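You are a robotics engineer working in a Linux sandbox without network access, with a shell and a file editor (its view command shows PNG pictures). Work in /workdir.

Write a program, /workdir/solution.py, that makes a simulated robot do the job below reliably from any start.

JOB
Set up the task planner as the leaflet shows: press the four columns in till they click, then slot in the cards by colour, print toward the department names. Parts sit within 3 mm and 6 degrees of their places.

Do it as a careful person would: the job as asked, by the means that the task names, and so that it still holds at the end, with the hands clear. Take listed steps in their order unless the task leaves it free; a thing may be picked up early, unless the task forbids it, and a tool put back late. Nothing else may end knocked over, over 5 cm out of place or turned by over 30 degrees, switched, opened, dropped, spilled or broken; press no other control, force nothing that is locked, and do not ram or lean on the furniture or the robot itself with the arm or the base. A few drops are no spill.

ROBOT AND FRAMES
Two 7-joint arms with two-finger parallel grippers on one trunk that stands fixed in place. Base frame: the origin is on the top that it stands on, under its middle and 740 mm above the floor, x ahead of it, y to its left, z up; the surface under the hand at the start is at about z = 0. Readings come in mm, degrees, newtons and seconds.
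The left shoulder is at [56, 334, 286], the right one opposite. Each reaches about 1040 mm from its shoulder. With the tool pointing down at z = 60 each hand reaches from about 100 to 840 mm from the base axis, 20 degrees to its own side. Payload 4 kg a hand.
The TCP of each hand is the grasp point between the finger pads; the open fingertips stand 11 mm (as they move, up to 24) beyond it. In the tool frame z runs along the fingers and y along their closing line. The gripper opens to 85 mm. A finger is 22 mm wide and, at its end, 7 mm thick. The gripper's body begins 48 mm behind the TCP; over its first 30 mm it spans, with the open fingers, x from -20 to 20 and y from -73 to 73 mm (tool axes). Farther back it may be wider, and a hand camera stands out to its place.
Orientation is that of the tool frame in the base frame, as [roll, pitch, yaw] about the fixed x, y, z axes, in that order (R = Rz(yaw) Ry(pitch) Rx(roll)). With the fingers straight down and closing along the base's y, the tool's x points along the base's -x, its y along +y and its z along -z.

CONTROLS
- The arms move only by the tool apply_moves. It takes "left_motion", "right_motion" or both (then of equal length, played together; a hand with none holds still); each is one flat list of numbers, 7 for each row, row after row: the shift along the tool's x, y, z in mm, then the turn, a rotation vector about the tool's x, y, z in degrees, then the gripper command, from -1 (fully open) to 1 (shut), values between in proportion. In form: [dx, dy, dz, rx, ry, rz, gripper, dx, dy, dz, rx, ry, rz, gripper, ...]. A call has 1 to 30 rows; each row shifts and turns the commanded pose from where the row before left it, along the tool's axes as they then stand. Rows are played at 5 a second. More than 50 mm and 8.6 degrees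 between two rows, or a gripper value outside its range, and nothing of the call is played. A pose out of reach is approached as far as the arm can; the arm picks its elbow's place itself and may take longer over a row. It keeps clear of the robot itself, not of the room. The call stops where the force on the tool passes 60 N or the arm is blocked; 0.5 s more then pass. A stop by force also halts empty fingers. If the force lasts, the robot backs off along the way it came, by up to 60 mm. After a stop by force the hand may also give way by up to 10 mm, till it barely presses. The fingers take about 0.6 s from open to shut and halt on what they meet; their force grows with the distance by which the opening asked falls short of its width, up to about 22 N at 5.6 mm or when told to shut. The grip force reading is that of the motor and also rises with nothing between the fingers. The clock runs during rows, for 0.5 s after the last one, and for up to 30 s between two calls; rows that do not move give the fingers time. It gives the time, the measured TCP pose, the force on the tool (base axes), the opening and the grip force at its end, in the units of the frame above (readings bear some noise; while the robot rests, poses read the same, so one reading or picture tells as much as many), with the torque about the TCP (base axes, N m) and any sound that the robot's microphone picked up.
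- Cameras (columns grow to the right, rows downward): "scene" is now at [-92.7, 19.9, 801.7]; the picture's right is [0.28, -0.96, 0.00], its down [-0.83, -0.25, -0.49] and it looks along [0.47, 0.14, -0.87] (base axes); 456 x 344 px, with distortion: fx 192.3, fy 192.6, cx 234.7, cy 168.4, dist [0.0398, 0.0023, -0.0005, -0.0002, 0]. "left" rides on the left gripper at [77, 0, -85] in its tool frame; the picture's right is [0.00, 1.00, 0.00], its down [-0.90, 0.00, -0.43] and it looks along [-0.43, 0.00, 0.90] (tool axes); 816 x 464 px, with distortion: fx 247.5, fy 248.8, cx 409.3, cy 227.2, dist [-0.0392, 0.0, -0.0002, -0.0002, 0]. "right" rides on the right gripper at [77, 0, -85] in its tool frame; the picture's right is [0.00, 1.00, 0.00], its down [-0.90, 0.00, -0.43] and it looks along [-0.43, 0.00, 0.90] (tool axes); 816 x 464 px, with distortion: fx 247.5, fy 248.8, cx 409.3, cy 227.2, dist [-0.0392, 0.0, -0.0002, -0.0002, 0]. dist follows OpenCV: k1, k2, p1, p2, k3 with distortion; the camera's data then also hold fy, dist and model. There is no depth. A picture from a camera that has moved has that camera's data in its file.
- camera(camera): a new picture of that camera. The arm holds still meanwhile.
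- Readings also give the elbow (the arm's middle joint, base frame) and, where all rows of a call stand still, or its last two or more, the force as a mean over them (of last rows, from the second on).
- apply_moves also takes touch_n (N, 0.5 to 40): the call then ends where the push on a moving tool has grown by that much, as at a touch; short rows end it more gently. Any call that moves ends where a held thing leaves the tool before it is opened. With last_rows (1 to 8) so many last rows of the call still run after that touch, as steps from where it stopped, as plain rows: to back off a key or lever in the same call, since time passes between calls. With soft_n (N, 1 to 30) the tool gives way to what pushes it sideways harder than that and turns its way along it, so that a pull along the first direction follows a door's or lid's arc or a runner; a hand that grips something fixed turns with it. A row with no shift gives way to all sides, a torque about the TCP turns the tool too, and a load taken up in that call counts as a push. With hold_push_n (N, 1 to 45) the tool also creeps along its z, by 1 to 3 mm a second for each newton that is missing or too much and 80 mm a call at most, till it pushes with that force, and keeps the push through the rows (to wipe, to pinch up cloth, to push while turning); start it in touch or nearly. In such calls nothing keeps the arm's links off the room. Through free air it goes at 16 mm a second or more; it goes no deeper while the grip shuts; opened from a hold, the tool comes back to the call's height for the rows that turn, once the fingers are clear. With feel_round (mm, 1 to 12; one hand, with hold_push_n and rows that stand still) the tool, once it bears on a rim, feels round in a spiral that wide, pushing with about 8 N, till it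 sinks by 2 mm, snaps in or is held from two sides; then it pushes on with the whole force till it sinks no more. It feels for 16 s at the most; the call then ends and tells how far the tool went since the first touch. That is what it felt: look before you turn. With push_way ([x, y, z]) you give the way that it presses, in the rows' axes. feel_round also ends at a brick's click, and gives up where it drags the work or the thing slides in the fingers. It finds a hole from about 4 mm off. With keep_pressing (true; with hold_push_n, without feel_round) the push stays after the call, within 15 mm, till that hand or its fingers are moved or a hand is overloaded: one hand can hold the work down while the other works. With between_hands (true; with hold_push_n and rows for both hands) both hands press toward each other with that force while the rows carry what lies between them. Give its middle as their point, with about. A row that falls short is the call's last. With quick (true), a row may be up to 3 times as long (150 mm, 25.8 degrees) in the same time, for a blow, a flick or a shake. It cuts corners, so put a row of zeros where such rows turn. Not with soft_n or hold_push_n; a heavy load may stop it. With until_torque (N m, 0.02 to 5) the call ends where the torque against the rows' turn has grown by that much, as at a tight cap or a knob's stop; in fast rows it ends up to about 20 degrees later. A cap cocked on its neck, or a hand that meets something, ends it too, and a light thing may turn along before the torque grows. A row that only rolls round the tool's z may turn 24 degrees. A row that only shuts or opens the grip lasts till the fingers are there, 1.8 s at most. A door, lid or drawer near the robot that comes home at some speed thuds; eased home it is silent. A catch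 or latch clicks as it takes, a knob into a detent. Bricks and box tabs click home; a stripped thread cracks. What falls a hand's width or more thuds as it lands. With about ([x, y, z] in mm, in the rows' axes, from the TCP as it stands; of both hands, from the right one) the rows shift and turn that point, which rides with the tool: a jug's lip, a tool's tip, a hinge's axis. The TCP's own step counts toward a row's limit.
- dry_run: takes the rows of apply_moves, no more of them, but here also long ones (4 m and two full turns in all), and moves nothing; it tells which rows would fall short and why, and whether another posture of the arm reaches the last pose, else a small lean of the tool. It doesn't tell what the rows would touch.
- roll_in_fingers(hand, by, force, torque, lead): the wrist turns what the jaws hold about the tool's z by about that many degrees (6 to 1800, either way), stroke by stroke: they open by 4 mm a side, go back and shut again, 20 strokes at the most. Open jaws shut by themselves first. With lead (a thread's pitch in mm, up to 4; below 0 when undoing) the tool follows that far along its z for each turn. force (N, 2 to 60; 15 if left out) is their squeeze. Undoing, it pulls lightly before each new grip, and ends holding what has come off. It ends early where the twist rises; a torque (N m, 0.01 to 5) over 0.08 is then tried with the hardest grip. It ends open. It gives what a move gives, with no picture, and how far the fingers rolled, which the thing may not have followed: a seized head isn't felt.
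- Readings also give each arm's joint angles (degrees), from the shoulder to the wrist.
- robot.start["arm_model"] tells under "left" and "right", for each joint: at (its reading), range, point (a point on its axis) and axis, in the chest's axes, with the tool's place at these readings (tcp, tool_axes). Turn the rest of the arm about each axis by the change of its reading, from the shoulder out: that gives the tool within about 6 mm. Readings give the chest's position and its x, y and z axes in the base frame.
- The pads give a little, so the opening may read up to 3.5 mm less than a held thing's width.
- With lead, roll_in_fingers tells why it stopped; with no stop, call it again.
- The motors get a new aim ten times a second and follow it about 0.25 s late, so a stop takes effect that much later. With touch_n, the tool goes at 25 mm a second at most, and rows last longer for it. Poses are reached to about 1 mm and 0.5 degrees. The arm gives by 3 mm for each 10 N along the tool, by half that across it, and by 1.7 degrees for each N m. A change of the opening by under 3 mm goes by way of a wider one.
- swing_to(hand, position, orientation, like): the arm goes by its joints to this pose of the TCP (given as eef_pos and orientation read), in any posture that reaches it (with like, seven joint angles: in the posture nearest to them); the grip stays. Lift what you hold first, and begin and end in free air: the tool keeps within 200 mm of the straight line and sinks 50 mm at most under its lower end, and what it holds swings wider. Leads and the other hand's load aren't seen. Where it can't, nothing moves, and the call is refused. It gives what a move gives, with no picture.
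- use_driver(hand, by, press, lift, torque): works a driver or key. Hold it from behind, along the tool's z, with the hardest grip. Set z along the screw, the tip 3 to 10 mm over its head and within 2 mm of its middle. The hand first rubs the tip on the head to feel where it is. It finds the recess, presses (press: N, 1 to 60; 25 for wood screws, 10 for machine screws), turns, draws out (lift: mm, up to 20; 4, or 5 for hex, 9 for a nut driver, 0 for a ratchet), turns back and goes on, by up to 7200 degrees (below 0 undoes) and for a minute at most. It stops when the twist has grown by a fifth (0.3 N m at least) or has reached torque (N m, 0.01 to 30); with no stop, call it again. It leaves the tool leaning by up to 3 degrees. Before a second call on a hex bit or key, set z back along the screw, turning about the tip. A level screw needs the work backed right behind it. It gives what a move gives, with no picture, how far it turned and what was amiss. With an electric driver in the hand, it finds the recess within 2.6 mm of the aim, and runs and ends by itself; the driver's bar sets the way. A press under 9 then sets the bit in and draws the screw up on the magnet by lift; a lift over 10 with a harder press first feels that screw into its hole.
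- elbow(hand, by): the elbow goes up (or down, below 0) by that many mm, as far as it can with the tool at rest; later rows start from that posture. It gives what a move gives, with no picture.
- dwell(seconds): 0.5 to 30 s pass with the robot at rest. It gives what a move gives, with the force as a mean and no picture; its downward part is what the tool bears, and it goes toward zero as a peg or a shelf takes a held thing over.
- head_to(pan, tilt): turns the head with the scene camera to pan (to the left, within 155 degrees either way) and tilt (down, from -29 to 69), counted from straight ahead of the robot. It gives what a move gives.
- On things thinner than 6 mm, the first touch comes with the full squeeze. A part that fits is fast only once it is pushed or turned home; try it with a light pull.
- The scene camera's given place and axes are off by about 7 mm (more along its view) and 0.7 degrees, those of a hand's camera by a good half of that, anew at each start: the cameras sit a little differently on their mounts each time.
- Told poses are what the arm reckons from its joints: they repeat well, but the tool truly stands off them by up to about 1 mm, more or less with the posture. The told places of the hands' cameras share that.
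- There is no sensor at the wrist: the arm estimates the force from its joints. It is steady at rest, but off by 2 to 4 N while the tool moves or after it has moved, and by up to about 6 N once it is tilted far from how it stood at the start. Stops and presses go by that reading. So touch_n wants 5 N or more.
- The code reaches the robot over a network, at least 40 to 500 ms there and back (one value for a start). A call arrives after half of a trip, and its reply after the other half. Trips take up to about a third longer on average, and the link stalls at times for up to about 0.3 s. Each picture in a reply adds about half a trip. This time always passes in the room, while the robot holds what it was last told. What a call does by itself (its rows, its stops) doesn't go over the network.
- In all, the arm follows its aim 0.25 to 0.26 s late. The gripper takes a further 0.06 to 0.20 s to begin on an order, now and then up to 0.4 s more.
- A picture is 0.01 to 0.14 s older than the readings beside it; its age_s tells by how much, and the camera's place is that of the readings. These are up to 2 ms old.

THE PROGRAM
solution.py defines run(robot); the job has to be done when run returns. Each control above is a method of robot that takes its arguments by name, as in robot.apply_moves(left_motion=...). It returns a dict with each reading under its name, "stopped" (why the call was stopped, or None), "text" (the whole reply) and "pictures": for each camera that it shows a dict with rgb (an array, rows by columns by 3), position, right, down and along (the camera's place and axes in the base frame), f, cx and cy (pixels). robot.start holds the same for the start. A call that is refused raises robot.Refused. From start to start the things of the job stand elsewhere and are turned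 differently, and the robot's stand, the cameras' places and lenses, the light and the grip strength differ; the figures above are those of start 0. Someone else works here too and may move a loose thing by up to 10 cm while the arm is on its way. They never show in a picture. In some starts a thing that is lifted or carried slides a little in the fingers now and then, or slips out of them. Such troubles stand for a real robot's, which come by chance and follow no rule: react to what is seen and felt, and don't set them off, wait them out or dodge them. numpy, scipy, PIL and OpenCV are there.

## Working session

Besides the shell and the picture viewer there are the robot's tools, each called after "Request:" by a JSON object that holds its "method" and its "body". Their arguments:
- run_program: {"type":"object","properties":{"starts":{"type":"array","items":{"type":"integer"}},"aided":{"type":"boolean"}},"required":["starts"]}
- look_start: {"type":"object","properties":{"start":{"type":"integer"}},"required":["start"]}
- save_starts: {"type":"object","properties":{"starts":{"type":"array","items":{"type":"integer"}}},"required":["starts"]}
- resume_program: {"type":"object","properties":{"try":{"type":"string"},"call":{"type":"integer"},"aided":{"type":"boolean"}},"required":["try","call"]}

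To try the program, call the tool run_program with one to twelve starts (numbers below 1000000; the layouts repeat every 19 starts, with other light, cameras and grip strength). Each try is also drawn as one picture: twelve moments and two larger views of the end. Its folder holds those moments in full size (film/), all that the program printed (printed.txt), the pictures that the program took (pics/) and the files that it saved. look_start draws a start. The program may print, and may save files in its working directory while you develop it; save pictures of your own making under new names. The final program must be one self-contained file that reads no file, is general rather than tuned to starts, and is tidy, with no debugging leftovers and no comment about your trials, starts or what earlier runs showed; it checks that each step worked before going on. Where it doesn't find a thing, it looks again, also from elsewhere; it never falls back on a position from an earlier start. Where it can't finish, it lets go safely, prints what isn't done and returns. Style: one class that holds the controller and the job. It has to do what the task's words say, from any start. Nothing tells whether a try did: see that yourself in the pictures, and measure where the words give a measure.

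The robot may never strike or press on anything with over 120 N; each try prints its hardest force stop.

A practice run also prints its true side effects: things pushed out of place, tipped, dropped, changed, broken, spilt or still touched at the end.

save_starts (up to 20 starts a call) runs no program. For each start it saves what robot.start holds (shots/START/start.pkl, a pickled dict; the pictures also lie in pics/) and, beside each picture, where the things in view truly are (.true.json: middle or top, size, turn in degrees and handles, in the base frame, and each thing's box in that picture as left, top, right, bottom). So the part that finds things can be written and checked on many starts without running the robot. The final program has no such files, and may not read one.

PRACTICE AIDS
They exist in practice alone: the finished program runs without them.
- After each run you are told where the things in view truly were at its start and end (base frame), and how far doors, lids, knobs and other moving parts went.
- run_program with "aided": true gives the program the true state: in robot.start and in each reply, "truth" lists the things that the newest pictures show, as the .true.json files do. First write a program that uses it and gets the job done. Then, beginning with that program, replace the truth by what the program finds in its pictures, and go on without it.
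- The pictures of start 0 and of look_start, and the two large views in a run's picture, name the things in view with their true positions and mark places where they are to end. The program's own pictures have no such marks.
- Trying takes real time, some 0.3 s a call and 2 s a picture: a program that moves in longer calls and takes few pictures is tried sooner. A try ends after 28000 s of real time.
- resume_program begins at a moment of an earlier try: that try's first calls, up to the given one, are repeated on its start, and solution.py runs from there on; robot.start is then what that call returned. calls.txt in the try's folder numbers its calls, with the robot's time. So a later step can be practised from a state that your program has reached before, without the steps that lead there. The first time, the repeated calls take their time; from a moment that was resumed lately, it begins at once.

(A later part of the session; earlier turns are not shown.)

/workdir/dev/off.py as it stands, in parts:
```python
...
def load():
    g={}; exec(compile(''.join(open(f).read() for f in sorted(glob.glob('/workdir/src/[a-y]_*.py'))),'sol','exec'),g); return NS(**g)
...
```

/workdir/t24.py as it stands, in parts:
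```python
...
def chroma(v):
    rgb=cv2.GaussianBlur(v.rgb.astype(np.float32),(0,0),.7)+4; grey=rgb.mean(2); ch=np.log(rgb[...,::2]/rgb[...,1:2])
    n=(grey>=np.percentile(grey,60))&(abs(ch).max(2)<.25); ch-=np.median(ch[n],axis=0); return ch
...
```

```bash
cd /workdir; cat src/b_see.py
```

```text
class PlannerJob:
    """Controller of the left arm, and the job that it does."""

    def __init__(self, robot):
        self.robot = robot
        self.reading = robot.start
        self.mount = CAMERA_MOUNT
        self.offsets = []
        self.aim = self.tool()
        self.opening = 85
        self.sounds = []

        arm = robot.start['arm_model']['left']
        points = np.array(arm['point']) @ robot.start['chest axes'] + robot.start['chest position']
        self.shoulder = np.r_[points[0, :2], points[1, 2]]
        self.links = norm(np.diff([*points[1::2], self.aim[:3, 3]], axis=0), axis=1)
        self.limits = np.array(arm['range'])[:, 1]
        self.fixtures = [Record(pose=pose(self.shoulder, (0, 0, angle)),
                                boxes=[[-48, 48, -20, 20, -300, 50]]) for angle in (0, 45, 90, 135)]

        self.planner = None
        self.leaflet = None
        self.columns = []
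        self.cards = []
        self.rack = []
        self.pattern = {}
        self.filled = []
        self.slotted = []
        self.load = None

    def things(self):
        """Everything whose place is known and that is not in the hand."""
        found = [self.planner, self.leaflet, *self.columns, *self.cards, *self.rack, *self.fixtures]
        return [thing for thing in found if thing and thing is not self.load]

    # ---------------------------------------------------------------- pictures

    def look(self):
        """Take a picture; return it undistorted, as a grey image and one image for each colour."""
        picture = self.robot.camera(camera='left')['pictures']['left']
        lens = np.array([[picture['f'], 0, picture['cx']], [0, picture['fy'], picture['cy']],
                         [0, 0, 1]])
        height, width = picture['rgb'].shape[:2]
        source = cv2.initUndistortRectifyMap(lens, np.array(picture['dist']), None, lens,
                                             (width, height), cv2.CV_32FC2)[0]
        rgb = cv2.remap(picture['rgb'].astype(np.float32), source, None, cv2.INTER_CUBIC)
        rgb = cv2.GaussianBlur(rgb, (0, 0), 0.6).clip(0) + 4
        grey = rgb.mean(2)
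        chroma = np.log(rgb[..., ::2] / rgb[..., 1:2])
        neutral = (grey >= np.percentile(grey, 60)) & (abs(chroma).max(2) < 0.25)
        chroma -= np.median(chroma[neutral], axis=0)
        images = {'grey': grey}
        for colour, (hue, least) in COLOURS.items():
            tint = chroma @ direction(hue)[:2] - 1.5 * abs(chroma @ direction(hue + 90)[:2]) - least
            images[colour] = (60 * tint.clip(-0.3, 0.5)).astype(np.float32)

        columns, rows = np.meshgrid(np.arange(0.5, width, 2), np.arange(0.5, height, 2))
        far = carry(self.mount, 300 * np.c_[columns.flat, rows.flat, np.ones(rows.size)] @ inv(lens).T)
        covered = blocked(self.mount[:3, 3], far,
                          grown(hand_boxes(self.reading['left_opening'])[3:], 3))
        free = cv2.resize(np.float32(~covered).reshape(rows.shape), (width, height))
        free *= ((source > 3) & (source < (width - 4, height - 4))).all(2)

        camera = pose(picture['position'])
        camera[:3, :3] = Rotation.from_matrix(
            np.c_[picture['right'], picture['down'], picture['along']]).as_matrix()
        tool = camera @ inv(CAMERA_MOUNT)
        before = self.offset()
        self.offsets.append(tool[:3, 3] - self.reading['left_eef_pos'])
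        self.aim = pose(self.offset() - before) @ self.aim
        return Record(images=images, free=free, lens=lens, tool=tool)

    def eye(self, view, frame):
        return (inv(frame) @ view.tool @ self.mount)[:3, 3]

    def projection(self, view, frame):
        return view.lens @ (inv(view.tool @ self.mount) @ frame)[:3]

    def pixels(self, view, frame, points):
        scaled = carry(self.projection(view, frame), points)
        return scaled[..., :2] / np.maximum(scaled[..., 2:], 1e-3)

    def visible(self, view, thing, points):
        seen = sample(view.free, self.pixels(view, thing.pose, points)) > 0.95
        others = [other for other in self.things() + [self.load] if other and other is not thing]
        for other in [thing] + others:
            seen &= ~blocked(self.eye(view, other.pose), carry(inv(other.pose) @ thing.pose, points),
                             grown(other.boxes, -0.8))
        return seen

    def rectify(self, view, image, frame, area, cell):
        """Lay an image on the xy plane of a frame; return it and how well each cell is seen."""
        xs, ys = np.arange(*area[:2], cell), np.arange(*area[2:], cell)[:, None]
        warp = self.projection(view, frame)[:, [0, 1, 3]] @ [[cell, 0, area[0]], [0, cell, area[2]],
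                                                             [0, 0, 1]]
        flat, free = (cv2.warpPerspective(layer, warp, (xs.size, ys.size), flags=cv2.WARP_INVERSE_MAP
                                          | cv2.INTER_LINEAR) for layer in (image, view.free))
        ahead = warp[2, 0] * np.arange(xs.size) + warp[2, 1] * np.arange(ys.size)[:, None] + warp[2, 2]
        x, y, z = self.eye(view, frame)
        steep = max(z, 0) ** 2 / ((xs - x) ** 2 + (ys - y) ** 2 + z ** 2)
        return flat, (free > 0.95) * (ahead > 0) * steep ** 3

    def find_print(self, views, frames, patches, reach, cell):
        """Find a pattern of (x0, x1, y0, y1, brightness) patches in the plane of one of the frames."""
        x0, x1, y0, y1 = patches[0][:4]
        xs, ys = np.arange(x0, x1, cell), np.arange(y0, y1, cell)[:, None]
        template = np.zeros((ys.size, xs.size), np.float32)
        for left, right, low, high, brightness in patches:
            share = ((np.minimum(xs - left, right - xs) / cell + 0.5).clip(0, 1)
                     * (np.minimum(ys - low, high - ys) / cell + 0.5).clip(0, 1))
            template += (share * (brightness - template)) if template.any() else brightness
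        images = [cv2.GaussianBlur(view.images['grey'], (0, 0), cell / 3) for view in views]
        area = (x0 - reach[0], x1 + reach[0], y0 - reach[1], y1 + reach[1])
        best = (-1, None)
        for frame in frames:
            flats, weights = map(np.array, zip(*(self.rectify(view, image, frame, area, cell)
                                                 for view, image in zip(views, images))))
            usual = (flats * weights).sum() / (weights.sum() + 1e-9)
            mosaic = ((flats * weights).sum(0) + 1e-3 * usual) / (weights.sum(0) + 1e-3)
            mosaic[::2, ::2] += 10
            scores = cv2.matchTemplate(mosaic.astype(np.float32), template, cv2.TM_CCOEFF_NORMED)
            _, score, _, spot = cv2.minMaxLoc(scores)
            if score > best[0]:
                best = score, frame @ pose([*(np.multiply(spot, cell) - reach), 0])
        return best

    def match_edges(self, view, thing, reach):
        """Look for the edges of a thing within reach pixels of where they are expected."""
        points, _, bright, facing, outline = np.split(thing.edges, [3, 6, 9, 12], axis=1)
        eye = self.eye(view, thing.pose)
        shows = ((eye - points) * facing).sum(1) >= 0.12 * norm(eye - points, axis=1) * facing.any(1)
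        beyond = eye + 3 * (points + 0.5 * outline * bright + 0.05 * Z - eye)
        shows &= ~(outline.any(1) & blocked(eye, beyond, thing.boxes))
        points, along, bright = np.split(thing.edges[shows & self.visible(view, thing, points), :9],
                                         3, axis=1)
        spots = self.pixels(view, thing.pose, points)
        if not len(spots):
            return Record(view=view, points=points, spots=spots, normals=spots, tried=0)
        tangents = self.pixels(view, thing.pose, points + along) - spots
        tangents /= norm(tangents, axis=1, keepdims=True) + 1e-9
        normals = tangents[:, ::-1] * (-1, 1)
        signs = np.sign(((self.pixels(view, thing.pose, points + bright) - spots) * normals).sum(1))
        steps = np.arange(-reach - 1, reach + 1.1, 0.5)
        lines = spots[:, None] + steps[:, None] * normals[:, None]
        profile = np.mean([sample(view.images[thing.colour], lines + side * tangents[:, None])
                           for side in (-1.5, -0.5, 0.5, 1.5)], axis=0)
        slope = profile[:, 2:] - profile[:, :-2]
        slope = np.where(bright.any(1, keepdims=True), slope * signs[:, None], abs(slope))
        before, here, after, steps = slope[:, :-2], slope[:, 1:-1], slope[:, 2:], steps[2:-2]
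        merit = here * ((here > before) & (here >= after)) * (1 - 0.5 * (steps / reach) ** 2)
        found = merit.max(1) > 1.5
        peak = np.flatnonzero(found), merit.argmax(1)[found]
        places = steps[peak[1]] + 0.25 * (before - after)[peak] / (before - 2 * here + after)[peak]
        return Record(view=view, points=points[found], tried=len(points),
                      spots=spots[found] + places[:, None] * normals[found],
                      normals=normals[found] * np.minimum(here[peak] / 8, 1)[:, None])

    def misfit(self, matches, frame):
        return np.concatenate([((self.pixels(match.view, frame, match.points) - match.spots)
                                * match.normals).sum(1) for match in matches])

    def fit(self, thing, views, spread, reaches=(4, 3, 2, 1.5)):
        """Move a thing onto its edges in the views; return the share of its edges that agree."""
        start, change = thing.pose, np.zeros(6)
        for reach in reaches:
            matches = [self.match_edges(view, thing, reach) for view in views]
            change = solve(lambda x: self.misfit(matches, start @ pose(x[:3], x[3:])),
                           change, spread, max(0.3, reach / 6))
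            thing.pose = start @ pose(change[:3], change[3:])
        agreeing = (abs(self.misfit(matches, thing.pose)) < 0.6).sum()
        return agreeing / max(sum(match.tried for match in matches), len(thing.edges) / 8)

    # ---------------------------------------------------------------- finding things

    def find_base(self, views):
        """Find the base by its name strip: anywhere at first, later near its last place."""
        if self.filled:
            frame, reach, turns = raised(self.planner.pose, 10), 150, range(-45, 46, 3)
        else:
            middle = np.mean([view.tool[:3, 3] for view in views], axis=0) * (1, 1, 0) + 10 * Z
            _, frame = self.find_print(views, [pose(middle, (0, 0, yaw)) for yaw in range(0, 360, 10)],
                                       BASE_PRINT, (600, 600), 6)
            reach, turns = 21, [*range(-8, 9, 2), *range(172, 189, 2)]
        score, frame = self.find_print(views, [frame @ pose(turn=(0, 0, yaw)) for yaw in turns],
                                       NAME_PRINT, (reach, reach), 3)
        if score < 0.55:
            return False
        self.planner = self.planner or Record(boxes=list(BASE_BOXES), edges=base_edges(), colour='grey')
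        self.planner.pose = raised(frame, -10)
        nearest = min(views, key=lambda view: distance(view.tool, frame))
        return self.fit(self.planner, [nearest], (8, 8, 2, 0.2, 0.2, 3), (8, 5, 3, 2)) > 0.6

    def calibrate(self, views):
        """Find how the camera truly sits on the hand from views of the base from all sides."""
        base, start, matches = self.planner, self.planner.pose, []
        for view in views:
            base.pose = start
            if self.fit(base, [view], (8, 8, 5, 0.5, 0.5, 2), (12, 8, 5, 3, 2)) > 0.5:
                matches.append(self.match_edges(view, base, 2))

        def errors(x):
            self.mount = CAMERA_MOUNT @ pose(x[:3], x[3:6])
            base.pose = pose((*start[:2, 3] + x[6:8], 0), (0, 0, bearing(start[:, 0]) + x[8]))
            return self.misfit(matches, base.pose)

        if len(matches) < 4:
            return False
        values = np.zeros(9)
        for scale in (10, 2, 0.5, 0.3):
            values = solve(errors, values, (4, 4, 4, 0.5, 0.5, 0.5, 20, 20, 10), scale)
            errors(values)
            if scale < 1:
                matches = [self.match_edges(match.view, base, 1.5) for match in matches]
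        return self.fit(base, views, (1, 1, 0.1, 0.01, 0.01, 0.5), (1.5,)) > 0.6

    def find_leaflet(self, views):
        """Find the leaning leaflet by the layout of its pictures."""
        sheet = pose(turn=(60, 0, -90))
        stands = [pose((x, self.planner.pose[1, 3], 0), (0, 0, yaw))
                  for x, yaw in product(range(340, 680, 20), range(-30, 31, 6))]
        views = sorted(views, key=lambda view: distance(view.tool, self.planner.pose))[:4]
        for reach, cell in (((320, 0), 8), ((20, 0), 4), ((8, 0), 2)):
            score, frame = self.find_print(views, [stand @ sheet for stand in stands],
                                           LEAFLET_PRINT, reach, cell)
            stands = [frame @ inv(sheet) @ pose((x * cell, 0, 0), (0, 0, yaw * cell))
                      for x, yaw in product((-1.5, -0.75, 0, 0.75, 1.5), (-0.5, -0.25, 0, 0.25, 0.5))]
        self.leaflet = Record(pose=frame, boxes=[LEAFLET_BOX]) if score > 0.4 else None
        return self.leaflet is not None

    def read_leaflet(self, view):
        """Read the colour for each slot from the picture of the finished planner."""
        best = -np.inf
        for x, y in product(np.arange(-8, 9), repeat=2):
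            points = LEAFLET_CARDS[:, :, None] + [(x + side, y, 0) for side in (-4, -2, 0, 2, 4)]
            spots = self.pixels(view, self.leaflet.pose, points)
            tints = np.array([sample(view.images[colour], spots).clip(-6, 6).mean(2)
                              for colour in COLOURS])
            if tints.max(0).sum() > best:
                best = tints.max(0).sum()
                self.pattern = {slot: list(COLOURS)[tints[:, slot[0], slot[1]].argmax()]
                                for slot in np.ndindex(4, 4) if tints[:, slot[0], slot[1]].max() > -1}

    def spot_cards(self, views):
        """Return the upright cards that show as a coloured line at two heights in the rack."""
        area, cell, cards = (0, 700, -500, 900), 1.25, []
        for colour in COLOURS:
            votes, total = 0, 0.02
            for view in views:
                (low, seen_low), (high, seen_high) = (
                    self.rectify(view, view.images[colour], pose((CARD_TOP_IN_RACK - depth) * Z),
                                 area, cell) for depth in (17, 4))
                weight = np.minimum(seen_low, seen_high)
                votes, total = votes + weight * (np.minimum(low, high) > 0), total + weight
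            lines = cv2.dilate(np.uint8(votes > 0.5 * total), np.ones((3, 3)))
            for contour in cv2.findContours(lines, cv2.RETR_EXTERNAL, cv2.CHAIN_APPROX_SIMPLE)[0]:
                middle, (length, width), yaw = cv2.minAreaRect(contour)
                if length < width:
                    length, width, yaw = width, length, yaw + 90
                if 34 < length * cell < 62 and width * cell < 16:
                    place = *(np.multiply(middle, cell) + area[::2]), CARD_TOP_IN_RACK
                    cards.append(Record(pose=pose(place, (0, 0, yaw)), colour=colour,
                                        boxes=CARD_BOXES, edges=card_edges(), width=2))
        return [card for card in cards if all(
            gap(card.pose, CARD_BOXES, other.pose, other.boxes) > 3
            for other in (self.planner, self.leaflet))]

    def ink(self, card, views, side):
        """Tell how strongly the brightness varies along the middle of one face of a card."""
        xs = np.arange(-20, 20.1)
        points = np.array([[(x, side, z) for x in xs] for z in (-14, -11.5, -9)])
        amounts, weights = [0], [1e-6]
        for view in views:
            eye = self.eye(view, card.pose)
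            slant = side * eye[1] / norm(eye)
            if slant > 0.25 and self.visible(view, card, points[0]).all():
                lines = np.log(sample(view.images['grey'], self.pixels(view, card.pose, points))).T
                amounts.append((lines - np.vander(xs, 3) @ np.polyfit(xs, lines, 2)).std())
                weights.append((slant / norm(eye)) ** 2 * 1e4)
        return np.average(amounts, weights=weights) if len(amounts) > 1 else np.nan

    def find_cards(self, views):
        """Find the cards in the rack and the side on which each is printed."""
        self.cards, self.rack = self.spot_cards(views), []
        self.cards = [card for card in self.cards
                      if self.fit(card, views, (4, 4, 0.5, 0.1, 0.1, 4)) > 0.35]
        fronts = [np.nan_to_num(self.ink(card, views, -1) - self.ink(card, views, 1))
                  * -card.pose[:3, 1] for card in self.cards]
        for card, front in zip(self.cards, fronts):
            if (front + 0.5 * np.mean(fronts, axis=0)) @ card.pose[:3, 1] > 0:
                card.pose = card.pose @ pose(turn=(0, 0, 180))
            self.rack.append(Record(pose=card.pose, boxes=[RACK_BOX]))

    def dark_lines(self, view):
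        """Return the ends of the thin dark lines in a view, as rays from the camera."""
        grey = view.images['grey']
        around = cv2.morphologyEx(grey, cv2.MORPH_CLOSE,
                                  cv2.getStructuringElement(cv2.MORPH_ELLIPSE, (11, 11)))
        darkness, ends = (around - grey) / (around + 6) * view.free, []
        for level in (0.2, 0.35):
            for contour in cv2.findContours(np.uint8(darkness > level), cv2.RETR_LIST,
                                            cv2.CHAIN_APPROX_NONE)[0]:
                if 20 < len(contour) < 260:
                    points = contour[:, 0] - contour.mean((0, 1))
                    _, extent, (along, _) = np.linalg.svd(points, full_matrices=False)
                    if extent[0] > 3.5 * extent[1]:
                        ends.append([(*contour.mean((0, 1)) + along * reach, 1)
                                     for reach in np.sort(points @ along)[[0, -1]]])
        return np.reshape(ends, (-1, 2, 3)) @ inv(self.projection(view, pose())[:, :3]).T

    def slot_contrast(self, view, column):
        """Tell how dark the four slots of a column look; NaN for those that the view can't show."""
        points = np.array([[[(x, y + side, z) for side in (-6, -2.4, -1.2, 0, 1.2, 2.4, 6)]
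                            for x in (-16, -8, 0, 8, 16)] for y, z in zip(SLOTS, TREADS)])
        spots = self.pixels(view, column.pose, points)
        grey = sample(view.images['grey'], spots).mean(1)
        tread = grey[:, [0, -1]].min(1)
        eye = self.eye(view, column.pose)
        corners, sight = points[:, ::4, ::6].reshape(-1, 3), eye - points[:, 2, 3]
        seen = (sample(view.free, spots[:, ::4, ::6]).min((1, 2)) > 0.95)
        seen &= ~blocked(eye, corners + 0.2 * Z, COLUMN_BOXES).reshape(4, 4).any(1)
        seen &= sight[:, 2] > 0.6 * norm(sight, axis=1)
        return np.where(seen, (tread - grey[:, 1:-1].min(1)) / (abs(tread) + 6), np.nan)

    def find_columns(self, views):
        """Find the loose columns by their four dark slots."""
        self.columns, guesses, edges = [], [], column_edges()
        for view in views:
            eye, rays = self.eye(view, pose()), self.dark_lines(view)
            rays = rays[(rays[..., 2] < -0.4).all(1)]
            for y, z in zip(SLOTS, TREADS):
                for first, last in eye + rays * (z + 4 - eye[2]) / rays[..., 2:]:
                    for flip in (0, 180) if abs(norm(last - first) - 41) < 8 else ():
                        frame = pose((first + last) / 2, (0, 0, bearing(last - first) + flip))
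                        column = Record(pose=frame @ pose((0, -y, -z)), boxes=COLUMN_BOXES,
                                        edges=edges, colour='grey', width=56)
                        contrast = self.slot_contrast(view, column)
                        if (contrast > 0.15).sum() >= 3 and not (contrast < 0.05).any():
                            contrast = np.array([self.slot_contrast(other, column) for other in views])
                            guesses.append((np.nansum(contrast.clip(0, 0.3) - 0.1), column))
        for _, column in sorted(guesses, key=lambda guess: -guess[0]):
            if all(gap(column.pose, COLUMN_BOXES, other.pose, other.boxes) > -6
                   for other in self.things()):
                near = sorted(views, key=lambda view: norm(self.eye(view, column.pose)))[:3]
                if self.fit(column, near, (6, 6, 3, 2, 2, 4), (5, 3, 2, 1.5)) > 0.65:
                    self.columns.append(column)
        return len(self.columns) + len(self.filled) == 4
```

```bash
cd /workdir; cat src/c_move.py src/d_job.py src/z_dev.py; cat mk.sh; cat dev/off.py
```

```text
    # ---------------------------------------------------------------- the arm and its way

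    def offset(self):
        """Mean shift from the told place of the tool to the place that its camera tells."""
        return np.mean(self.offsets, axis=0) if self.offsets else np.zeros(3)

    def tool(self):
        return pose(self.reading['left_eef_pos'] + self.offset(), self.reading['left_orientation'])

    def tool_at(self, joints):
        """Tool pose for joint angles, by an arm model without the small sideways offsets."""
        upper = Rotation.from_euler('ZYZ', joints[:3] * (-1, 1, 1), degrees=True)
        lower = upper * Rotation.from_euler('y', joints[3], degrees=True)
        hand = lower * Rotation.from_euler('ZYZ', joints[4:] + (0, 0, 180), degrees=True)
        frame = pose(self.shoulder + self.links @ [link.apply(Z) for link in (upper, lower, hand)])
        frame[:3, :3] = hand.as_matrix()
        return frame

    def posture(self, frame):
        """Return the easiest joint angles for a tool pose and their strain, infinite if none do."""
        upper, lower, hand = self.links
        wrist = frame[:3, 3] - hand * frame[:3, 2] - self.shoulder
        bend = np.arccos(np.clip((wrist @ wrist - upper ** 2 - lower ** 2) / (2 * upper * lower), -1, 1))
        swivel = np.radians(np.arange(-80, 81, 5))
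        out, side = lower * np.sin(bend) * np.array([np.cos(swivel), np.sin(swivel)])
        reach = np.sqrt((wrist[:2] @ wrist[:2] - side ** 2).clip(0))
        arm = np.c_[np.arctan2(wrist[1], wrist[0]) - np.arctan2(side, reach),
                    np.arctan2(reach, wrist[2]) - np.arctan2(out, upper + lower * np.cos(bend)), swivel]
        elbow = Rotation.from_euler('ZYZ', arm) * Rotation.from_euler('y', bend)
        rest = (elbow.inv() * Rotation.from_matrix(frame[:3, :3] * (-1, -1, 1))).as_euler('ZYZ')
        joints = np.degrees(np.c_[arm * (-1, 1, 1), np.full(len(arm), bend), rest])
        spare = self.limits - abs(joints)
        strain = (abs(joints[:, 2] + 10) / 20 + (50 - spare[:, 6]).clip(0) / 7
                  + (8 - spare[:, 3]).clip(0) + (20 - spare[:, 5]).clip(0) / 3)
        strain[(spare < (25, 5, 5, 1.5, 15, 5, 15)).any(1) | (reach < 40) | (bend < 0.5)] = np.inf
        return joints[strain.argmin()], strain.min()

    def bodies(self, frame, opening=None):
        """Poses and boxes of the hand and what it holds, with the tool at a frame."""
        hand = frame, hand_boxes(self.reading['left_opening'] if opening is None else opening)
        return [hand, (frame @ self.load.in_hand, self.load.boxes)] if self.load else [hand]

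    def clearance(self, bodies):
        """Least distance from the bodies to the table and to the known things."""
        gaps = [self.lowest(bodies)]
        for thing, (frame, boxes) in product(self.things(), bodies):
            if distance(frame, thing.pose) < abs(np.array(thing.boxes)).max() * 1.5 + 200:
                gaps.append(gap(frame, boxes, thing.pose, thing.boxes))
        return min(gaps)

    @staticmethod
    def lowest(bodies):
        return min((frame[2, 3] + (np.reshape(boxes, (-1, 3, 2)) * frame[2, :3, None]).min(2).sum(1)).min()
                   for frame, boxes in bodies)

    def note(self, reading):
        """Keep the readings of a call, and notice when the held thing has gone."""
        self.reading = reading
        if reading.get('heard'):
            self.sounds.append(str(reading['heard']))
        if self.load and reading['left_opening'] < 0.85 * self.load.width - 0.7:
            self.load = None

    def move(self, goal, step=40, rest=0, touch=None):
        """Move straight to a pose in rows of step mm; tell whether nothing stopped the hand."""
        start = self.aim
        shift, turn = goal[:3, 3] - start[:3, 3], turn_between(start, goal)
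        count = int(np.ceil(max(1, norm(shift) / step, norm(turn) / min(8, step))))
        grip = 1 - self.opening / 42.5
        rows = [[*Rotation.from_rotvec(-turn * row / count, degrees=True).apply(
            shift @ start[:3, :3] / count), *turn / count, grip] for row in range(count)]
        rows += [[0] * 6 + [grip]] * rest
        guard = {'touch_n': touch} if touch else {}
        for first in range(0, len(rows), 30):
            self.note(self.robot.apply_moves(
                left_motion=np.ravel(rows[first:first + 30]).tolist(), **guard))
            if self.reading['stopped']:
                self.aim = self.tool()
                if "row's line" in self.reading['text']:
                    share = (self.aim[:3, 3] - start[:3, 3]) @ shift / (shift @ shift + 1e-9)
                    self.aim = pose(share * shift) @ start
                return False
        self.aim = goal
        return distance(self.tool(), goal) < 5

    def settle(self, goal):
        """Move to a pose slowly and take out what the arm stays short of it."""
        self.move(goal, step=8, rest=2)
        if 0.5 < distance(self.tool(), goal) < 5:
            self.aim = pose(self.tool()[:3, 3] - goal[:3, 3]) @ goal
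            self.move(goal, rest=1)
        return distance(self.tool(), goal) < 5

    def set_fingers(self, opening):
        self.opening = opening
        self.move(self.aim, rest=3)

    def perch(self, frame, height):
        """Return the pose above a frame at which the hand and its load are at least height up."""
        return raised(frame, max(0, height - self.lowest(self.bodies(frame))))

    def swing(self, goal):
        """Go to a pose by the joints if that way stays high and clear; tell whether it did."""
        joints, strain = self.posture(goal)
        now = np.array(self.reading['left_joint angles'])
        error = self.aim[:3, 3] - self.tool_at(now)[:3, 3]
        for share in np.linspace(0, 1, 25)[1:]:
            bodies = self.bodies(pose((1 - share) * error) @ self.tool_at(now + share * (joints - now)))
            if np.isinf(strain) or self.lowest(bodies) < TRAVEL_HEIGHT - 8 or self.clearance(bodies) < 12:
                return False
        try:
            self.note(self.robot.swing_to(
                hand='left', position=(goal[:3, 3] - self.offset()).tolist(), like=joints.tolist(),
                orientation=Rotation.from_matrix(goal[:3, :3]).as_euler('xyz', degrees=True).tolist()))
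        except self.robot.Refused:
            return False
        self.aim = self.tool() if self.reading['stopped'] else goal
        return not self.reading['stopped']

    def travel(self, goal):
        """Bring the hand to a pose over the top of the work; tell whether it got there."""
        for extra, least in ((0, 0), (35, 0), (35, 260), (90, 260), (160, 300)):
            ends = []
            for frame in (self.aim, goal):
                high = self.perch(frame, TRAVEL_HEIGHT + extra)
                outward = high[:3, 3] - self.shoulder
                away = max(0, least - norm(outward[:2])) * direction(bearing(outward))
                ends.append([high, pose(away) @ high])
            for frame in ends[0]:
                if distance(frame, self.aim) > 1:
                    self.move(frame, step=25)
            if self.swing(ends[1][1]):
                return all(self.move(frame, step=25) for frame in (ends[1][0], goal)
                           if distance(frame, self.aim) > 1)
        return False

    def look_at(self, target, heading, lean=12, away=350):
        """Look at a point with the camera leaning off the vertical; return the views obtained."""
        for turn, farther in product((0, 25, -25, 50, -50), (0, 40, 90)):
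            sight = np.sin(np.radians(lean)) * direction(heading + turn) - np.cos(np.radians(lean)) * Z
            frame = (pointing_down(target - (away + farther) * sight, heading + turn, lean - 12)
                     @ pose(-CAMERA_MOUNT[:3, 3]))
            bodies = self.bodies(frame)
            if (self.posture(frame)[1] < 12 and self.clearance(bodies) > 25
                    and self.lowest(bodies) > TRAVEL_HEIGHT - 10 and self.travel(frame)):
                self.move(frame, rest=1)
                return [self.look()]
        return []

    def search(self, find, views, middle, what):
        """Try find on the views, adding views from ever farther round a point till it succeeds."""
        views = list(views)
        for count in range(14):
            if views and find(views):
                return
            angle = 137.5 * count
            views += self.look_at(middle * (1, 1, 0) + 60 * count ** 0.5 * direction(angle), angle + 180)
        raise RuntimeError(f'{what} not found')

    def park(self):
        """Draw both hands back from the leaflet and put the right one out of the way."""
        hand = pose(self.reading['right_eef_pos'], self.reading['right_orientation'])
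        shoulder = self.shoulder * (1, -1, 0)
        for angle in (bearing(hand[:3, 3] - shoulder), -55):
            turn = angle - bearing(hand[:3, 3] - shoulder)
            goal = pose(turn=(0, 0, turn)) @ hand
            goal[:3, 3] = shoulder + 310 * direction(angle) + 380 * Z
            self.note(self.robot.swing_to(
                hand='right', position=goal[:3, 3].tolist(),
                orientation=Rotation.from_matrix(goal[:3, :3]).as_euler('xyz', degrees=True).tolist(),
                like=(self.reading['right_joint angles'] + turn * np.eye(7)[0]).tolist()))
            hand = pose(self.reading['right_eef_pos'], self.reading['right_orientation'])
        self.fixtures.append(Record(pose=hand, boxes=hand_boxes(85)))
        self.move(pose((340 - self.aim[0, 3], 0, max(0, 290 - self.aim[2, 3]))) @ self.aim)

    # ---------------------------------------------------------------- looking round

    def survey(self):
        """Find the base, calibrate the camera on it, and find the leaflet, cards and columns."""
        views = [view for y in range(700, -200, -170) for view in self.look_at((290, y, 0), 90)]
        self.search(self.find_base, views, np.array([300, 250, 0]), 'base')
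        middle = self.planner.pose[:3, 3]
        self.search(self.find_leaflet, views, middle, 'leaflet')
        for _ in range(3):
            close = [view for heading in (90, 180, 270, 0)
                     for view in self.look_at(self.planner.pose[:3, 3], heading, 15, 255)]
            if self.calibrate(close):
                break
            self.locate_planner()
        else:
            raise RuntimeError('the camera could not be calibrated on the base')
        views += close
        self.search(lambda views: self.find_cards(views) or len(self.cards) > 5, views,
                    middle - 300 * Y, 'cards')
        self.locate_cards()
        self.study_leaflet(views)
        self.search(self.find_columns, views, middle + 330 * Y, 'four columns')

    def study_leaflet(self, views):
        """Read the leaflet, from several places if it doesn't tally with the cards in the rack."""
        for turn, away in ((0, 260), (15, 220), (-15, 300), (0, 340)):
            sheet = self.leaflet.pose
            close = self.look_at(carry(sheet, LEAFLET_CARDS.mean((0, 1))),
                                 bearing(sheet[:, 0]) + 90 + turn, 45, away)
            if close and self.find_leaflet(close + views[:6]):
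                self.read_leaflet(close[0])
                if Counter(self.pattern.values()) == Counter(card.colour for card in self.cards):
                    return
        raise RuntimeError('the leaflet and the cards in the rack do not tally')

    def locate_planner(self):
        self.search(self.find_base, [], self.planner.pose[:3, 3], 'base')

    def locate_columns(self):
        middle = np.mean([column.pose[:3, 3] for column in self.columns], axis=0)
        self.search(self.find_columns, [], middle, 'loose columns')

    def locate_cards(self):
        """Look at the rack from all sides until the cards that are still needed have been found."""
        needed = len(self.pattern) - len(self.slotted) if self.pattern else 15
        views = []
        for turn in (0, 20, -20):
            middle = np.median([card.pose[:3, 3] for card in self.cards or self.rack], axis=0)
            across = bearing((self.cards or self.rack)[0].pose[:, 1]) + turn
            for heading, lean in ((90, 12), (0, 42), (270, 12), (180, 42)):
                views += self.look_at(middle, across + heading, lean, 225)
            self.find_cards(views)
            if len(self.cards) >= needed:
                return

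    # ---------------------------------------------------------------- picking and placing

    def effort(self, frame, opening, margin):
        """Strain of coming down to a tool pose; infinite if the hand or the arm can't."""
        strain = max(self.posture(raised(frame, height))[1] for height in (-5, 120))
        if np.isinf(strain):
            return strain
        hand = hand_boxes(opening)
        room = min(self.clearance([(raised(frame, height), hand)]) for height in (0, 25, 60))
        return strain + max(0, 6 - room) / 2 if room > margin else np.inf

    def plan(self, things, seats, grasps, spare):
        """Share the things out among the seats; return (effort, thing, grasp) for each seat."""
        width, grasps = things[0].width, sorted(grasps, key=lambda grasp: grasp[0])

        @cache
        def picking(thing, way):
            return grasps[way][0] + self.effort(things[thing].pose @ grasps[way][1], width + 14, 3)

        @cache
        def placing(seat, way):
            return self.effort(self.planner.pose @ seats[seat] @ grasps[way][1], width + spare, 1)

        efforts = np.full((len(seats), len(things)), np.inf)
        ways = np.zeros(efforts.shape, int)
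        for (seat, thing), (way, (cost, _)) in product(np.ndindex(efforts.shape), enumerate(grasps)):
            least = efforts[seat, thing]
            if cost < least and picking(thing, way) < least:
                if picking(thing, way) + placing(seat, way) < least:
                    efforts[seat, thing], ways[seat, thing] = picking(thing, way) + placing(seat, way), way
        plans = [(np.inf, None, None)] * len(seats)
        for seat, thing in zip(*linear_sum_assignment(efforts.clip(0, 1000) ** 2)):
            plans[seat] = efforts[seat, thing], things[thing], grasps[ways[seat, thing]][1]
        return plans

    def pick(self, thing, grasp):
        """Look at a column or card from close by, grip it and lift it; tell whether it is held."""
        is_card = thing.colour != 'grey'
        spread = (5, 5, 0.7, 0.3, 0.3, 4) if is_card else (6, 6, 3, 3, 3, 4)
        self.set_fingers(thing.width + 16)
        aside = thing.pose @ pose(40 * is_card * Y) @ grasp
        if np.isinf(self.posture(raised(aside, 90))[1]):
            aside = thing.pose @ pose(-40 * is_card * Y) @ grasp
        if not self.travel(raised(aside, 90)):
            return False
        self.move(self.aim)
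        views = [self.look()]
        if self.fit(thing, views, spread, (7, 4, 3, 2)) < 0.45:
            return False
        self.move(raised(thing.pose @ grasp, 32 if is_card else 50), step=15, rest=1)
        views.append(self.look())
        if (self.fit(thing, views[1:], (1, 1, 0.5, 0.3, 0.3, 1), (3, 2)) < 0.45
                or self.fit(thing, views, spread, (2, 1.5)) < 0.45):
            return False
        goal = thing.pose @ grasp
        self.settle(raised(goal, 22 if is_card else 45))
        if not self.move(goal, step=4, touch=8):
            self.move(raised(goal, 60), step=15)
            return False
        self.set_fingers(0)
        if not -0.06 * thing.width - 0.9 < self.reading['left_opening'] - thing.width < 2:
            self.set_fingers(thing.width + 16)
            self.move(raised(goal, 60), step=15)
            return False
        thing.in_hand, thing.home, self.load = inv(grasp), thing.pose, thing
        self.move(raised(goal, 45), step=8)
        return self.load is not None

    def look_holding(self):
        """Take a picture with something in the hand, and find how a column now sits there."""
        view, load = self.look(), self.load
        load.pose = view.tool @ load.in_hand
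        if load.colour == 'grey':
            if self.fit(load, [view], (1, 4, 4, 4, 0.7, 0.7), (7, 4, 3, 2, 1.5)) > 0.6:
                load.in_hand = inv(view.tool) @ load.pose
            load.pose = view.tool @ load.in_hand
        return view

    def over(self, seat, height):
        """Tool pose that holds the load at a height above a seat of the planner."""
        return raised(self.planner.pose @ seat @ inv(self.load.in_hand), height)

    def insert(self, seat, depth):
        """Lower the load into a pocket or slot of a given depth; tell whether it went home."""
        for attempt in range(5):
            if not self.load or not self.travel(self.perch(self.over(seat, 0), TRAVEL_HEIGHT)):
                return False
            self.move(self.aim)
            if not self.load:
                return False
            if self.fit(self.planner, [self.look_holding()], (6, 6, 1, 0.1, 0.1, 2), (6, 4, 2)) < 0.6:
                self.locate_planner()
                continue
            if not self.move(self.over(seat, depth + 12), step=5, rest=2, touch=10) or not self.load:
                continue
            if self.fit(self.planner, [self.look_holding()], (2, 2, 1, 0.1, 0.1, 1), (3, 2, 1.5)) < 0.6:
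                continue
            self.settle(self.over(seat, depth + 7))
            for height, step in ((depth - 6, 1.5), (6, 3), (-8, 1.5)):
                if self.load and height < depth + 7 and self.aim[2, 3] > self.over(seat, height)[2, 3]:
                    if not self.move(self.over(seat, height), step=step, touch=6):
                        break
            if not self.load:
                return False
            short = self.tool()[2, 3] - self.over(seat, 0)[2, 3]
            self.log('short', round(short, 1), self.sounds[-2:])
            if -6 < short < 4:
                return True
            self.move(self.over(seat, depth + 15), step=8)
        return False

    def release(self, spare):
        """Open the fingers just clear of the load and draw them away upward."""
        width, self.load = self.load.width, None
        self.set_fingers(width + spare)
        self.move(raised(self.aim, 45), step=8)

    def put_back(self):
        """Set the load down where it came from."""
        home = self.load.home @ inv(self.load.in_hand)
        if self.travel(raised(home, 60)) and self.load:
            self.settle(raised(home, 45))
            self.move(raised(home, -10), step=2, touch=6)
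        if self.load:
            self.load.pose = self.tool() @ self.load.in_hand
            self.release(8)

    def add_to_planner(self, thing, seat):
        self.planner.boxes += shifted(thing.boxes, seat[:3, 3])
        if thing.colour == 'grey':
            self.planner.edges = np.vstack([self.planner.edges, np.c_[carry(seat, thing.edges[:, :3]),
                                                                      thing.edges[:, 3:]]])
        self.columns = [column for column in self.columns if column is not thing]
        self.cards = [card for card in self.cards if card is not thing]

    # ---------------------------------------------------------------- the job

    def next_column(self):
        """Choose the pocket to fill next, the hardest first, with its column and grasp."""
        pockets = [pocket for pocket in range(4) if pocket not in self.filled]
        plans = self.plan(self.columns, [column_seat(pocket) for pocket in pockets],
                          column_grasps(), 4)
        options = [(effort + 4 * any(abs(pocket - other) == 1 for other in self.filled),
                    pocket, column, grasp)
                   for pocket, (effort, column, grasp) in zip(pockets, plans) if np.isfinite(effort)]
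        if not options:
            raise RuntimeError('no way to grip a column and reach its pocket')
        return max(options, key=lambda option: option[0])[1:]

    def set_columns(self):
        for _ in range(12):
            pocket, column, grasp = self.next_column()
            seat = column_seat(pocket)
            self.log('column', pocket, column.pose, grasp)
            if self.pick(column, grasp) and self.insert(seat, 8):
                self.move(raised(self.aim, -5), step=1, touch=8)
                self.release(4)
                self.add_to_planner(column, seat)
                self.filled.append(pocket)
                if len(self.filled) == 4:
                    return
            else:
                if self.load:
                    self.put_back()
                self.locate_columns()
        raise RuntimeError('a column would not go in')

    def next_card(self, slot):
        """Choose the card for a slot so that the others of its colour can be placed too."""
        colour = self.pattern[slot]
        slots = [other for other in self.pattern
                 if self.pattern[other] == colour and other not in self.slotted]
        cards = [card for card in self.cards if card.colour == colour]
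        if not cards:
            return np.inf, None, None
        return self.plan(cards, [card_seat(*other) for other in slots], card_grasps(),
                         6)[slots.index(slot)]

    def set_card(self, slot):
        seat = card_seat(*slot)
        for _ in range(5):
            effort, card, grasp = self.next_card(slot)
            self.log('card', slot, effort, card and card.pose, grasp)
            if np.isfinite(effort) and self.pick(card, grasp) and self.insert(seat, 34):
                self.release(6)
                self.add_to_planner(card, seat)
                self.slotted.append(slot)
                return
            if self.load:
                self.put_back()
            self.locate_cards()

    def work(self):
        self.park()
        self.survey()
        self.set_columns()
        for slot in sorted(self.pattern, key=lambda slot: (-slot[1], slot[0])):
            self.set_card(slot)

    def run(self):
        try:
            self.work()
        except (RuntimeError, self.robot.Refused) as trouble:
            print('Stopped:', trouble)
        if self.load:
            self.put_back()
        self.move(self.perch(self.aim, 220), step=25)
        print(f'{len(self.filled)} of 4 columns and {len(self.slotted)} of {len(self.pattern)} cards')


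def run(robot):
    PlannerJob(robot).run()


# ---- dev logging
import pickle as _pk, time as _tm, traceback as _tb
np.set_printoptions(suppress=True, precision=1, linewidth=250)
_LOG = []; _REC = []
def _fmt(a):
    if isinstance(a, np.ndarray) and a.shape == (4, 4):
        return str(np.r_[a[:3, 3], Rotation.from_matrix(a[:3, :3]).as_euler('xyz', degrees=True)])
    return f'{a:.2f}' if isinstance(a, float) else str(a)
def _log(*a): _LOG.append(' '.join(map(_fmt, a)))
class _Proxy:
    def __init__(s, r): s.r = r; s.start = r.start; s.Refused = r.Refused; s.n = 0
    def __getattr__(s, name):
        def f(**k):
            s.n += 1
            try: r = getattr(s.r, name)(**k)
            except s.Refused as e:
                _log(f'#{s.n}', name, 'REFUSED', str(e)[:300]); _REC.append((name, k, str(e))); raise
            _REC.append((name, k, {a: ({c: {x: y for x, y in p.items() if x != 'rgb'} for c, p in b.items()} if a == 'pictures' else b) for a, b in r.items()}))
            if 't' in r and 'left_eef_pos' in r:
                _log(f'#{s.n}', name[:5], len(k.get('left_motion', [])) // 7, k.get('touch_n', ''), 't', r['t'], np.r_[r['left_eef_pos']], 'F', np.r_[r['left_contact_force']], 'o', r['left_opening'],
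                     ('J ' + str(np.round(r['left_joint angles']).astype(int))) if name == 'swing_to' else '', ('HEARD ' + str(r['heard'])) if r.get('heard') else '', ('STOP ' + str(r['stopped'])[:110]) if r['stopped'] else '')
            else: _log(f'#{s.n}', name, r['text'][:200] if name == 'dry_run' else '')
            return r
        return f
def _wrap(name, show):
    f = getattr(PlannerJob, name)
    def g(self, *a, **k):
        before = a[0].pose if name == 'fit' else None
        if not show and name != 'fit': _log('>', name)
        r = f(self, *a, **k)
        if name == 'fit': _log('   fit', 'planner' if a[0] is self.planner else a[0].colour, float(r), inv(before) @ a[0].pose)
        elif show: _log('<', name, *show(self, a, r))
        return r
    setattr(PlannerJob, name, g)
PlannerJob.log = staticmethod(_log)
for _n in ('fit', 'locate_cards', 'locate_columns', 'locate_planner', 'put_back', 'release'): _wrap(_n, None)
for _n in ('pick', 'insert', 'find_base'): _wrap(_n, lambda s, a, r: [r])
_wrap('calibrate', lambda s, a, r: [r, inv(CAMERA_MOUNT) @ s.mount, s.planner.pose])
_wrap('find_leaflet', lambda s, a, r: [r, s.leaflet and s.leaflet.pose])
_wrap('read_leaflet', lambda s, a, r: [' '.join(''.join(s.pattern.get((p, r), '-')[0] for p in range(4)) for r in (3, 2, 1, 0))])
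_wrap('find_cards', lambda s, a, r: [len(s.cards), ' '.join(f'{c.colour[0]}{bearing(c.pose[:, 0]):.0f}' for c in s.cards)])
_wrap('find_columns', lambda s, a, r: [r, *(c.pose for c in s.columns)])
_wrap('look_holding', lambda s, a, r: [inv(s.load.in_hand)])
def run(robot):
    job = PlannerJob(_Proxy(robot)); t = _tm.time()
    try: job.run()
    except Exception: print(_tb.format_exc()[-900:])
    print('real', round(_tm.time() - t), 'sim', job.reading['t'], 'calls', job.robot.n, dict(Counter(job.sounds)))
    open('log.txt', 'w').write('\n'.join(_LOG) + '\n'); _pk.dump((robot.start, _REC), open('rec.pkl', 'wb'))
cat src/[a-y]_*.py src/z_dev.py > solution.py; python3 -m pyflakes solution.py 2>/dev/null; python3 -c "import ast;ast.parse(open('solution.py').read())"; wc -l solution.py
"""offline helpers"""
import pickle, numpy as np, cv2, time, glob, json, sys
from types import SimpleNamespace as NS
np.set_printoptions(suppress=True,precision=2,linewidth=200)
def load():
    g={}; exec(compile(''.join(open(f).read() for f in sorted(glob.glob('/workdir/src/[a-y]_*.py'))),'sol','exec'),g); return NS(**g)
S=load()
class Fake:
    def __init__(s,start): s.start=start
    def camera(s,camera): return {'pictures':{'left':s.pic}}
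def job(i):
    st=pickle.load(open(f'/workdir/shots/{i%19}/start.pkl','rb')); return S.PlannerJob(Fake(st))
def view(j,l):
    j.robot.pic=l['pic']; j.reading=dict(j.reading,left_opening=l['opening'],left_eef_pos=np.array(l['pos'],float),left_orientation=l['ori']); v=j.look(); v.tag=l.get('tag'); v.rgb=l['pic']['rgb']; return v
def data(i):
    d=pickle.load(open(f'/workdir/data/s{i}.pkl','rb')); j=job(i); return j,[view(j,l) for l in d['log']],d['truth']
def xyyaw(T): return np.r_[T[:3,3],S.bearing(T[:,0])]
def spy(j,name,out):
    f=getattr(j,name)
    def g(*a,**k): r=f(*a,**k); out.append(r); return r
    setattr(j,name,g)
def draw(j,v,things,sc=2,key='grey',reach=1.5):
    g=v.images[key]; g=(255*(g.clip(0,255)/255)**.6) if key=='grey' else (g*4+100).clip(0,255)
    im=cv2.cvtColor(g.astype(np.uint8),cv2.COLOR_GRAY2BGR); im[...,2]=np.where(v.free<.95,np.minimum(im[...,2].astype(int)+50,255),im[...,2])
    im=cv2.resize(im,None,fx=sc,fy=sc,interpolation=cv2.INTER_CUBIC)
    for t in things:
        m=j.match_edges(v,t,reach)
        for u in j.pixels(v,t.pose,t.edges[j.visible(v,t,t.edges[:,:3]),:3]): cv2.circle(im,tuple(np.round((u+.5)*sc-.5).astype(int).tolist()),1,(255,0,0),-1)
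        for u in j.pixels(v,t.pose,m.points): cv2.circle(im,tuple(np.round((u+.5)*sc-.5).astype(int).tolist()),1,(0,255,0),-1)
    return im[::-1,::-1].copy()
import re,os
def run_dir(n): return sorted(glob.glob(f'/workdir/runs/{int(n):03d}_*'))[0] if str(n).isdigit() else '/workdir/runs/'+n
class Run:
    """recorded try: views by call number"""
    def __init__(s,n):
        s.d=run_dir(n); s.start,s.rec=pickle.load(open(s.d+'/rec.pkl','rb')); s.log=open(s.d+'/log.txt').read().split('\n'); s.j=S.PlannerJob(Fake(s.start))
        s.cams=[i+1 for i,r in enumerate(s.rec) if r[0]=='camera']
        m=[l for l in s.log if l.startswith('< calibrate True')]
        if m:
            a=[np.array(x.split(),float) for x in re.findall(r'\[([^\]]*)\]',m[-1])]; s.j.mount=S.CAMERA_MOUNT@S.pose(a[0][:3],a[0][3:])
            s.j.planner=NS(pose=S.pose(a[1][:3],a[1][3:]),boxes=list(S.BASE_BOXES),edges=S.base_edges(),colour='grey')
        m=[l for l in s.log if l.startswith('< find_leaflet True')]
        if m: a=np.array(re.findall(r'\[([^\]]*)\]',m[-1])[0].split(),float); s.j.leaflet=NS(pose=S.pose(a[:3],a[3:]),boxes=[S.LEAFLET_BOX])
    def png(s,n): return sorted((f for f in glob.glob(f'{s.d}/pics/*.png') if '/000_' not in f),key=lambda f:int(os.path.basename(f).split('_')[0]))[s.cams.index(n)-len(s.cams)]
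    def view(s,n):
        cam=s.rec[n-1][1]['camera']; p=dict(s.rec[n-1][2]['pictures'][cam]); p['rgb']=cv2.imread(s.png(n))[...,::-1].copy()
        s.j.reading=[r[2] for r in s.rec[:n] if isinstance(r[2],dict) and 'left_eef_pos' in r[2]][-1]; s.j.robot.pic=p; v=s.j.look(); v.rgb=p['rgb']; v.n=n; return v
    def line(s,n): return next(i for i,l in enumerate(s.log) if l.startswith(f'#{n} '))
    def cams_between(s,a,b): return [n for n in s.cams if a<s.line(n)<b]
    def find(s,t): return [i for i,l in enumerate(s.log) if l.startswith(t)]
```

```bash
cd /workdir; cat t24.py; echo ------; cat t23.py; echo -----; cat t21.py; ls data runs; python3 -c "
import pickle
d=pickle.load(open('data/chroma.pkl','rb')); print(type(d), len(d)); 
print(d.keys() if isinstance(d,dict) else d[:2])"
```

```text
import sys; sys.path.insert(0,'dev')
from off import *
im=np.full((900,900,3),255,np.uint8); D={}
C=dict(red=(0,0,255),green=(0,160,0),blue=(255,0,0),yellow=(0,200,220),wood=(0,0,0),base=(160,0,160),grey=(150,150,150))
def chroma(v):
    rgb=cv2.GaussianBlur(v.rgb.astype(np.float32),(0,0),.7)+4; grey=rgb.mean(2); ch=np.log(rgb[...,::2]/rgb[...,1:2])
    n=(grey>=np.percentile(grey,60))&(abs(ch).max(2)<.25); ch-=np.median(ch[n],axis=0); return ch
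def undist(v,ch,dist): return cv2.undistort(ch,v.lens,np.array(dist))
def do(j,V,cards,dists):
    for v,dist in zip(V,dists):
        ch=undist(v,chroma(v),dist); A=[ch[...,0].copy(),ch[...,1].copy()]
        def put(th,P,name):
            P=np.array(P,float); P=P[j.visible(v,th,P)]
            if len(P): uv=j.pixels(v,th.pose,P); D.setdefault(name,[]).append(np.c_[S.sample(A[0],uv),S.sample(A[1],uv)])
        for c in cards:
            e=j.eye(v,c.pose)
            if np.linalg.norm(e)>330 or e[2]<.5*np.linalg.norm(e): continue
            s=np.sign(e[1])
            if abs(e[1])>.3*np.linalg.norm(e): put(c,[(x,s,z) for x in(-15,0,15) for z in(-4,-15)],c.colour)
            put(c,[(-12,0,0),(12,0,0)],c.colour)
            put(c,[(35,0,-24),(0,9,-24),(0,-9,-24)],'wood') if abs(e[1])<25 else None
        if np.linalg.norm(j.eye(v,j.planner.pose))<330: put(j.planner,[(x,y,8) for x in S.POCKETS for y in(-40,0,40)],'base'); put(j.planner,[(x,-110,0) for x in S.POCKETS],'grey')
def truth_cards(tr): return [NS(pose=S.pose((*c['centre'][:2],65),(0,0,c['yaw'])),colour=c['name'].split()[0],boxes=S.CARD_BOXES,width=2) for c in tr if 'card' in c['name']]
for i in range(19):
    j,V,tr=data(i); j.mount,j.planner,j.leaflet=pickle.load(open(f'data/state{i}.pkl','rb')); j.cards=truth_cards(tr)
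    d=pickle.load(open(f'data/s{i}.pkl','rb')); do(j,V,j.cards,[l['pic']['dist'] for l in d['log']])
    if i==0:
        r=Run(11); r.j.cards=j.cards; ns=[n for n in r.cams if 35<n<73]; do(r.j,[r.view(n) for n in ns],j.cards,[d['log'][0]['pic']['dist']]*len(ns))
for k,v in D.items():
    v=np.vstack(v); print(k,len(v),np.percentile(v,[2,25,50,75,98],axis=0).T.round(2).tolist())
    for x,y in v[np.random.rand(len(v))<3000/len(v)]: cv2.circle(im,(int(350+x*330),int(250-y*330)),1,C[k],-1)
for g in np.arange(-2,2,.25): cv2.line(im,(int(350+g*330),0),(int(350+g*330),900),(0,0,0) if g==0 else (220,220,220)); cv2.line(im,(0,int(250-g*330)),(900,int(250-g*330)),(0,0,0) if g==0 else (220,220,220))
cv2.imwrite('v/a.png',im); pickle.dump({k:np.vstack(v) for k,v in D.items()},open('data/chroma.pkl','wb'))
------
import sys; sys.path.insert(0,'dev')
from off import *
r=Run(11); j=r.j; V=[r.view(n) for n in (36,39,42,45)]
j.find_cards(V); print([(c.colour,xyyaw(c.pose).round(1).tolist()) for c in j.cards])
ims=[np.hstack([cv2.resize(v.rgb[::-1,::-1,::-1],None,fx=2,fy=2,interpolation=cv2.INTER_CUBIC)[200:860,400:1250],draw(j,v,j.cards,2,'blue')[200:860,400:1250]]) for v in V]
cv2.imwrite('v/a.png',np.vstack(ims[:3]))
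-----
import sys; sys.path.insert(0,'dev')
from off import *
for i in map(int,sys.argv[1:]) if sys.argv[1:] else range(19):
    j,V,tr=data(i); sv=[v for v in V if v.tag=='survey']; j.mount,j.planner,j.leaflet=pickle.load(open(f'data/state{i}.pkl','rb')); t=time.time()
    q=[]; spy(j,'fit',q); j.find_cards(sv); t1=time.time(); E=[]; bad=[]
    for c in j.cards:
        k=min((t for t in tr if 'card' in t['name']),key=lambda t:np.hypot(*(c.pose[:2,3]-t['centre'][:2])))
        e=xyyaw(np.linalg.inv(S.pose(k['centre'],(0,0,k['yaw'])))@c.pose)
        if np.hypot(*e[:2])>6 or c.colour not in k['name']: bad.append((c.colour,xyyaw(c.pose).round()))
        else: E.append(e)
    E=np.array(E).reshape(-1,4); print(i,len(q),len(E),bad,'flipped',(abs(E[:,3])>90).sum(),E[:,:3].mean(0),E[:,:3].std(0),((E[:,3]+90)%180-90).std().round(1),np.sort(q)[:3],round(t1-t,1))
    del q[:]; ok=j.find_columns(sv); print('    ',ok,np.array(q),[xyyaw(c.pose).round().astype(int).tolist() for c in j.columns],round(time.time()-t1,1))
    pickle.dump((j.mount,j.planner,j.leaflet,j.columns,j.cards,j.rack),open(f'data/state2_{i}.pkl','wb'))
data:
basefit_cam.pkl
basefit_tool.pkl
chroma.pkl
colfit.pkl
cols.pkl
s0.pkl
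s1.pkl
s10.pkl
s11.pkl
s12.pkl
s13.pkl
s14.pkl
s15.pkl
s16.pkl
s17.pkl
s18.pkl
s2.pkl
s3.pkl
s4.pkl
s5.pkl
s6.pkl
s7.pkl
s8.pkl
s9.pkl
state0.pkl
state1.pkl
state10.pkl
state11.pkl
state12.pkl
state13.pkl
state14.pkl
state15.pkl
state16.pkl
state17.pkl
state18.pkl
state2.pkl
state2_0.pkl
state2_1.pkl
state2_10.pkl
state2_11.pkl
state2_12.pkl
state2_13.pkl
state2_14.pkl
state2_15.pkl
state2_16.pkl
state2_17.pkl
state2_18.pkl
state2_2.pkl
state2_3.pkl
state2_4.pkl
state2_5.pkl
state2_6.pkl
state2_7.pkl
state2_8.pkl
state2_9.pkl
state3.pkl
state4.pkl
state5.pkl
state6.pkl
state7.pkl
state8.pkl
state9.pkl

runs:
002_start1
003_start0
004_start0
005_start0
005_start13
005_start4
006_start1
006_start10
006_start11
006_start12
006_start14
006_start2
006_start3
006_start5
006_start6
006_start7
006_start8
006_start9
007_start15
007_start16
007_start17
007_start18
008_start0
009_start0
010_start0
011_start0
<class 'dict'> 7
dict_keys(['red', 'wood', 'yellow', 'blue', 'green', 'base', 'grey'])
```

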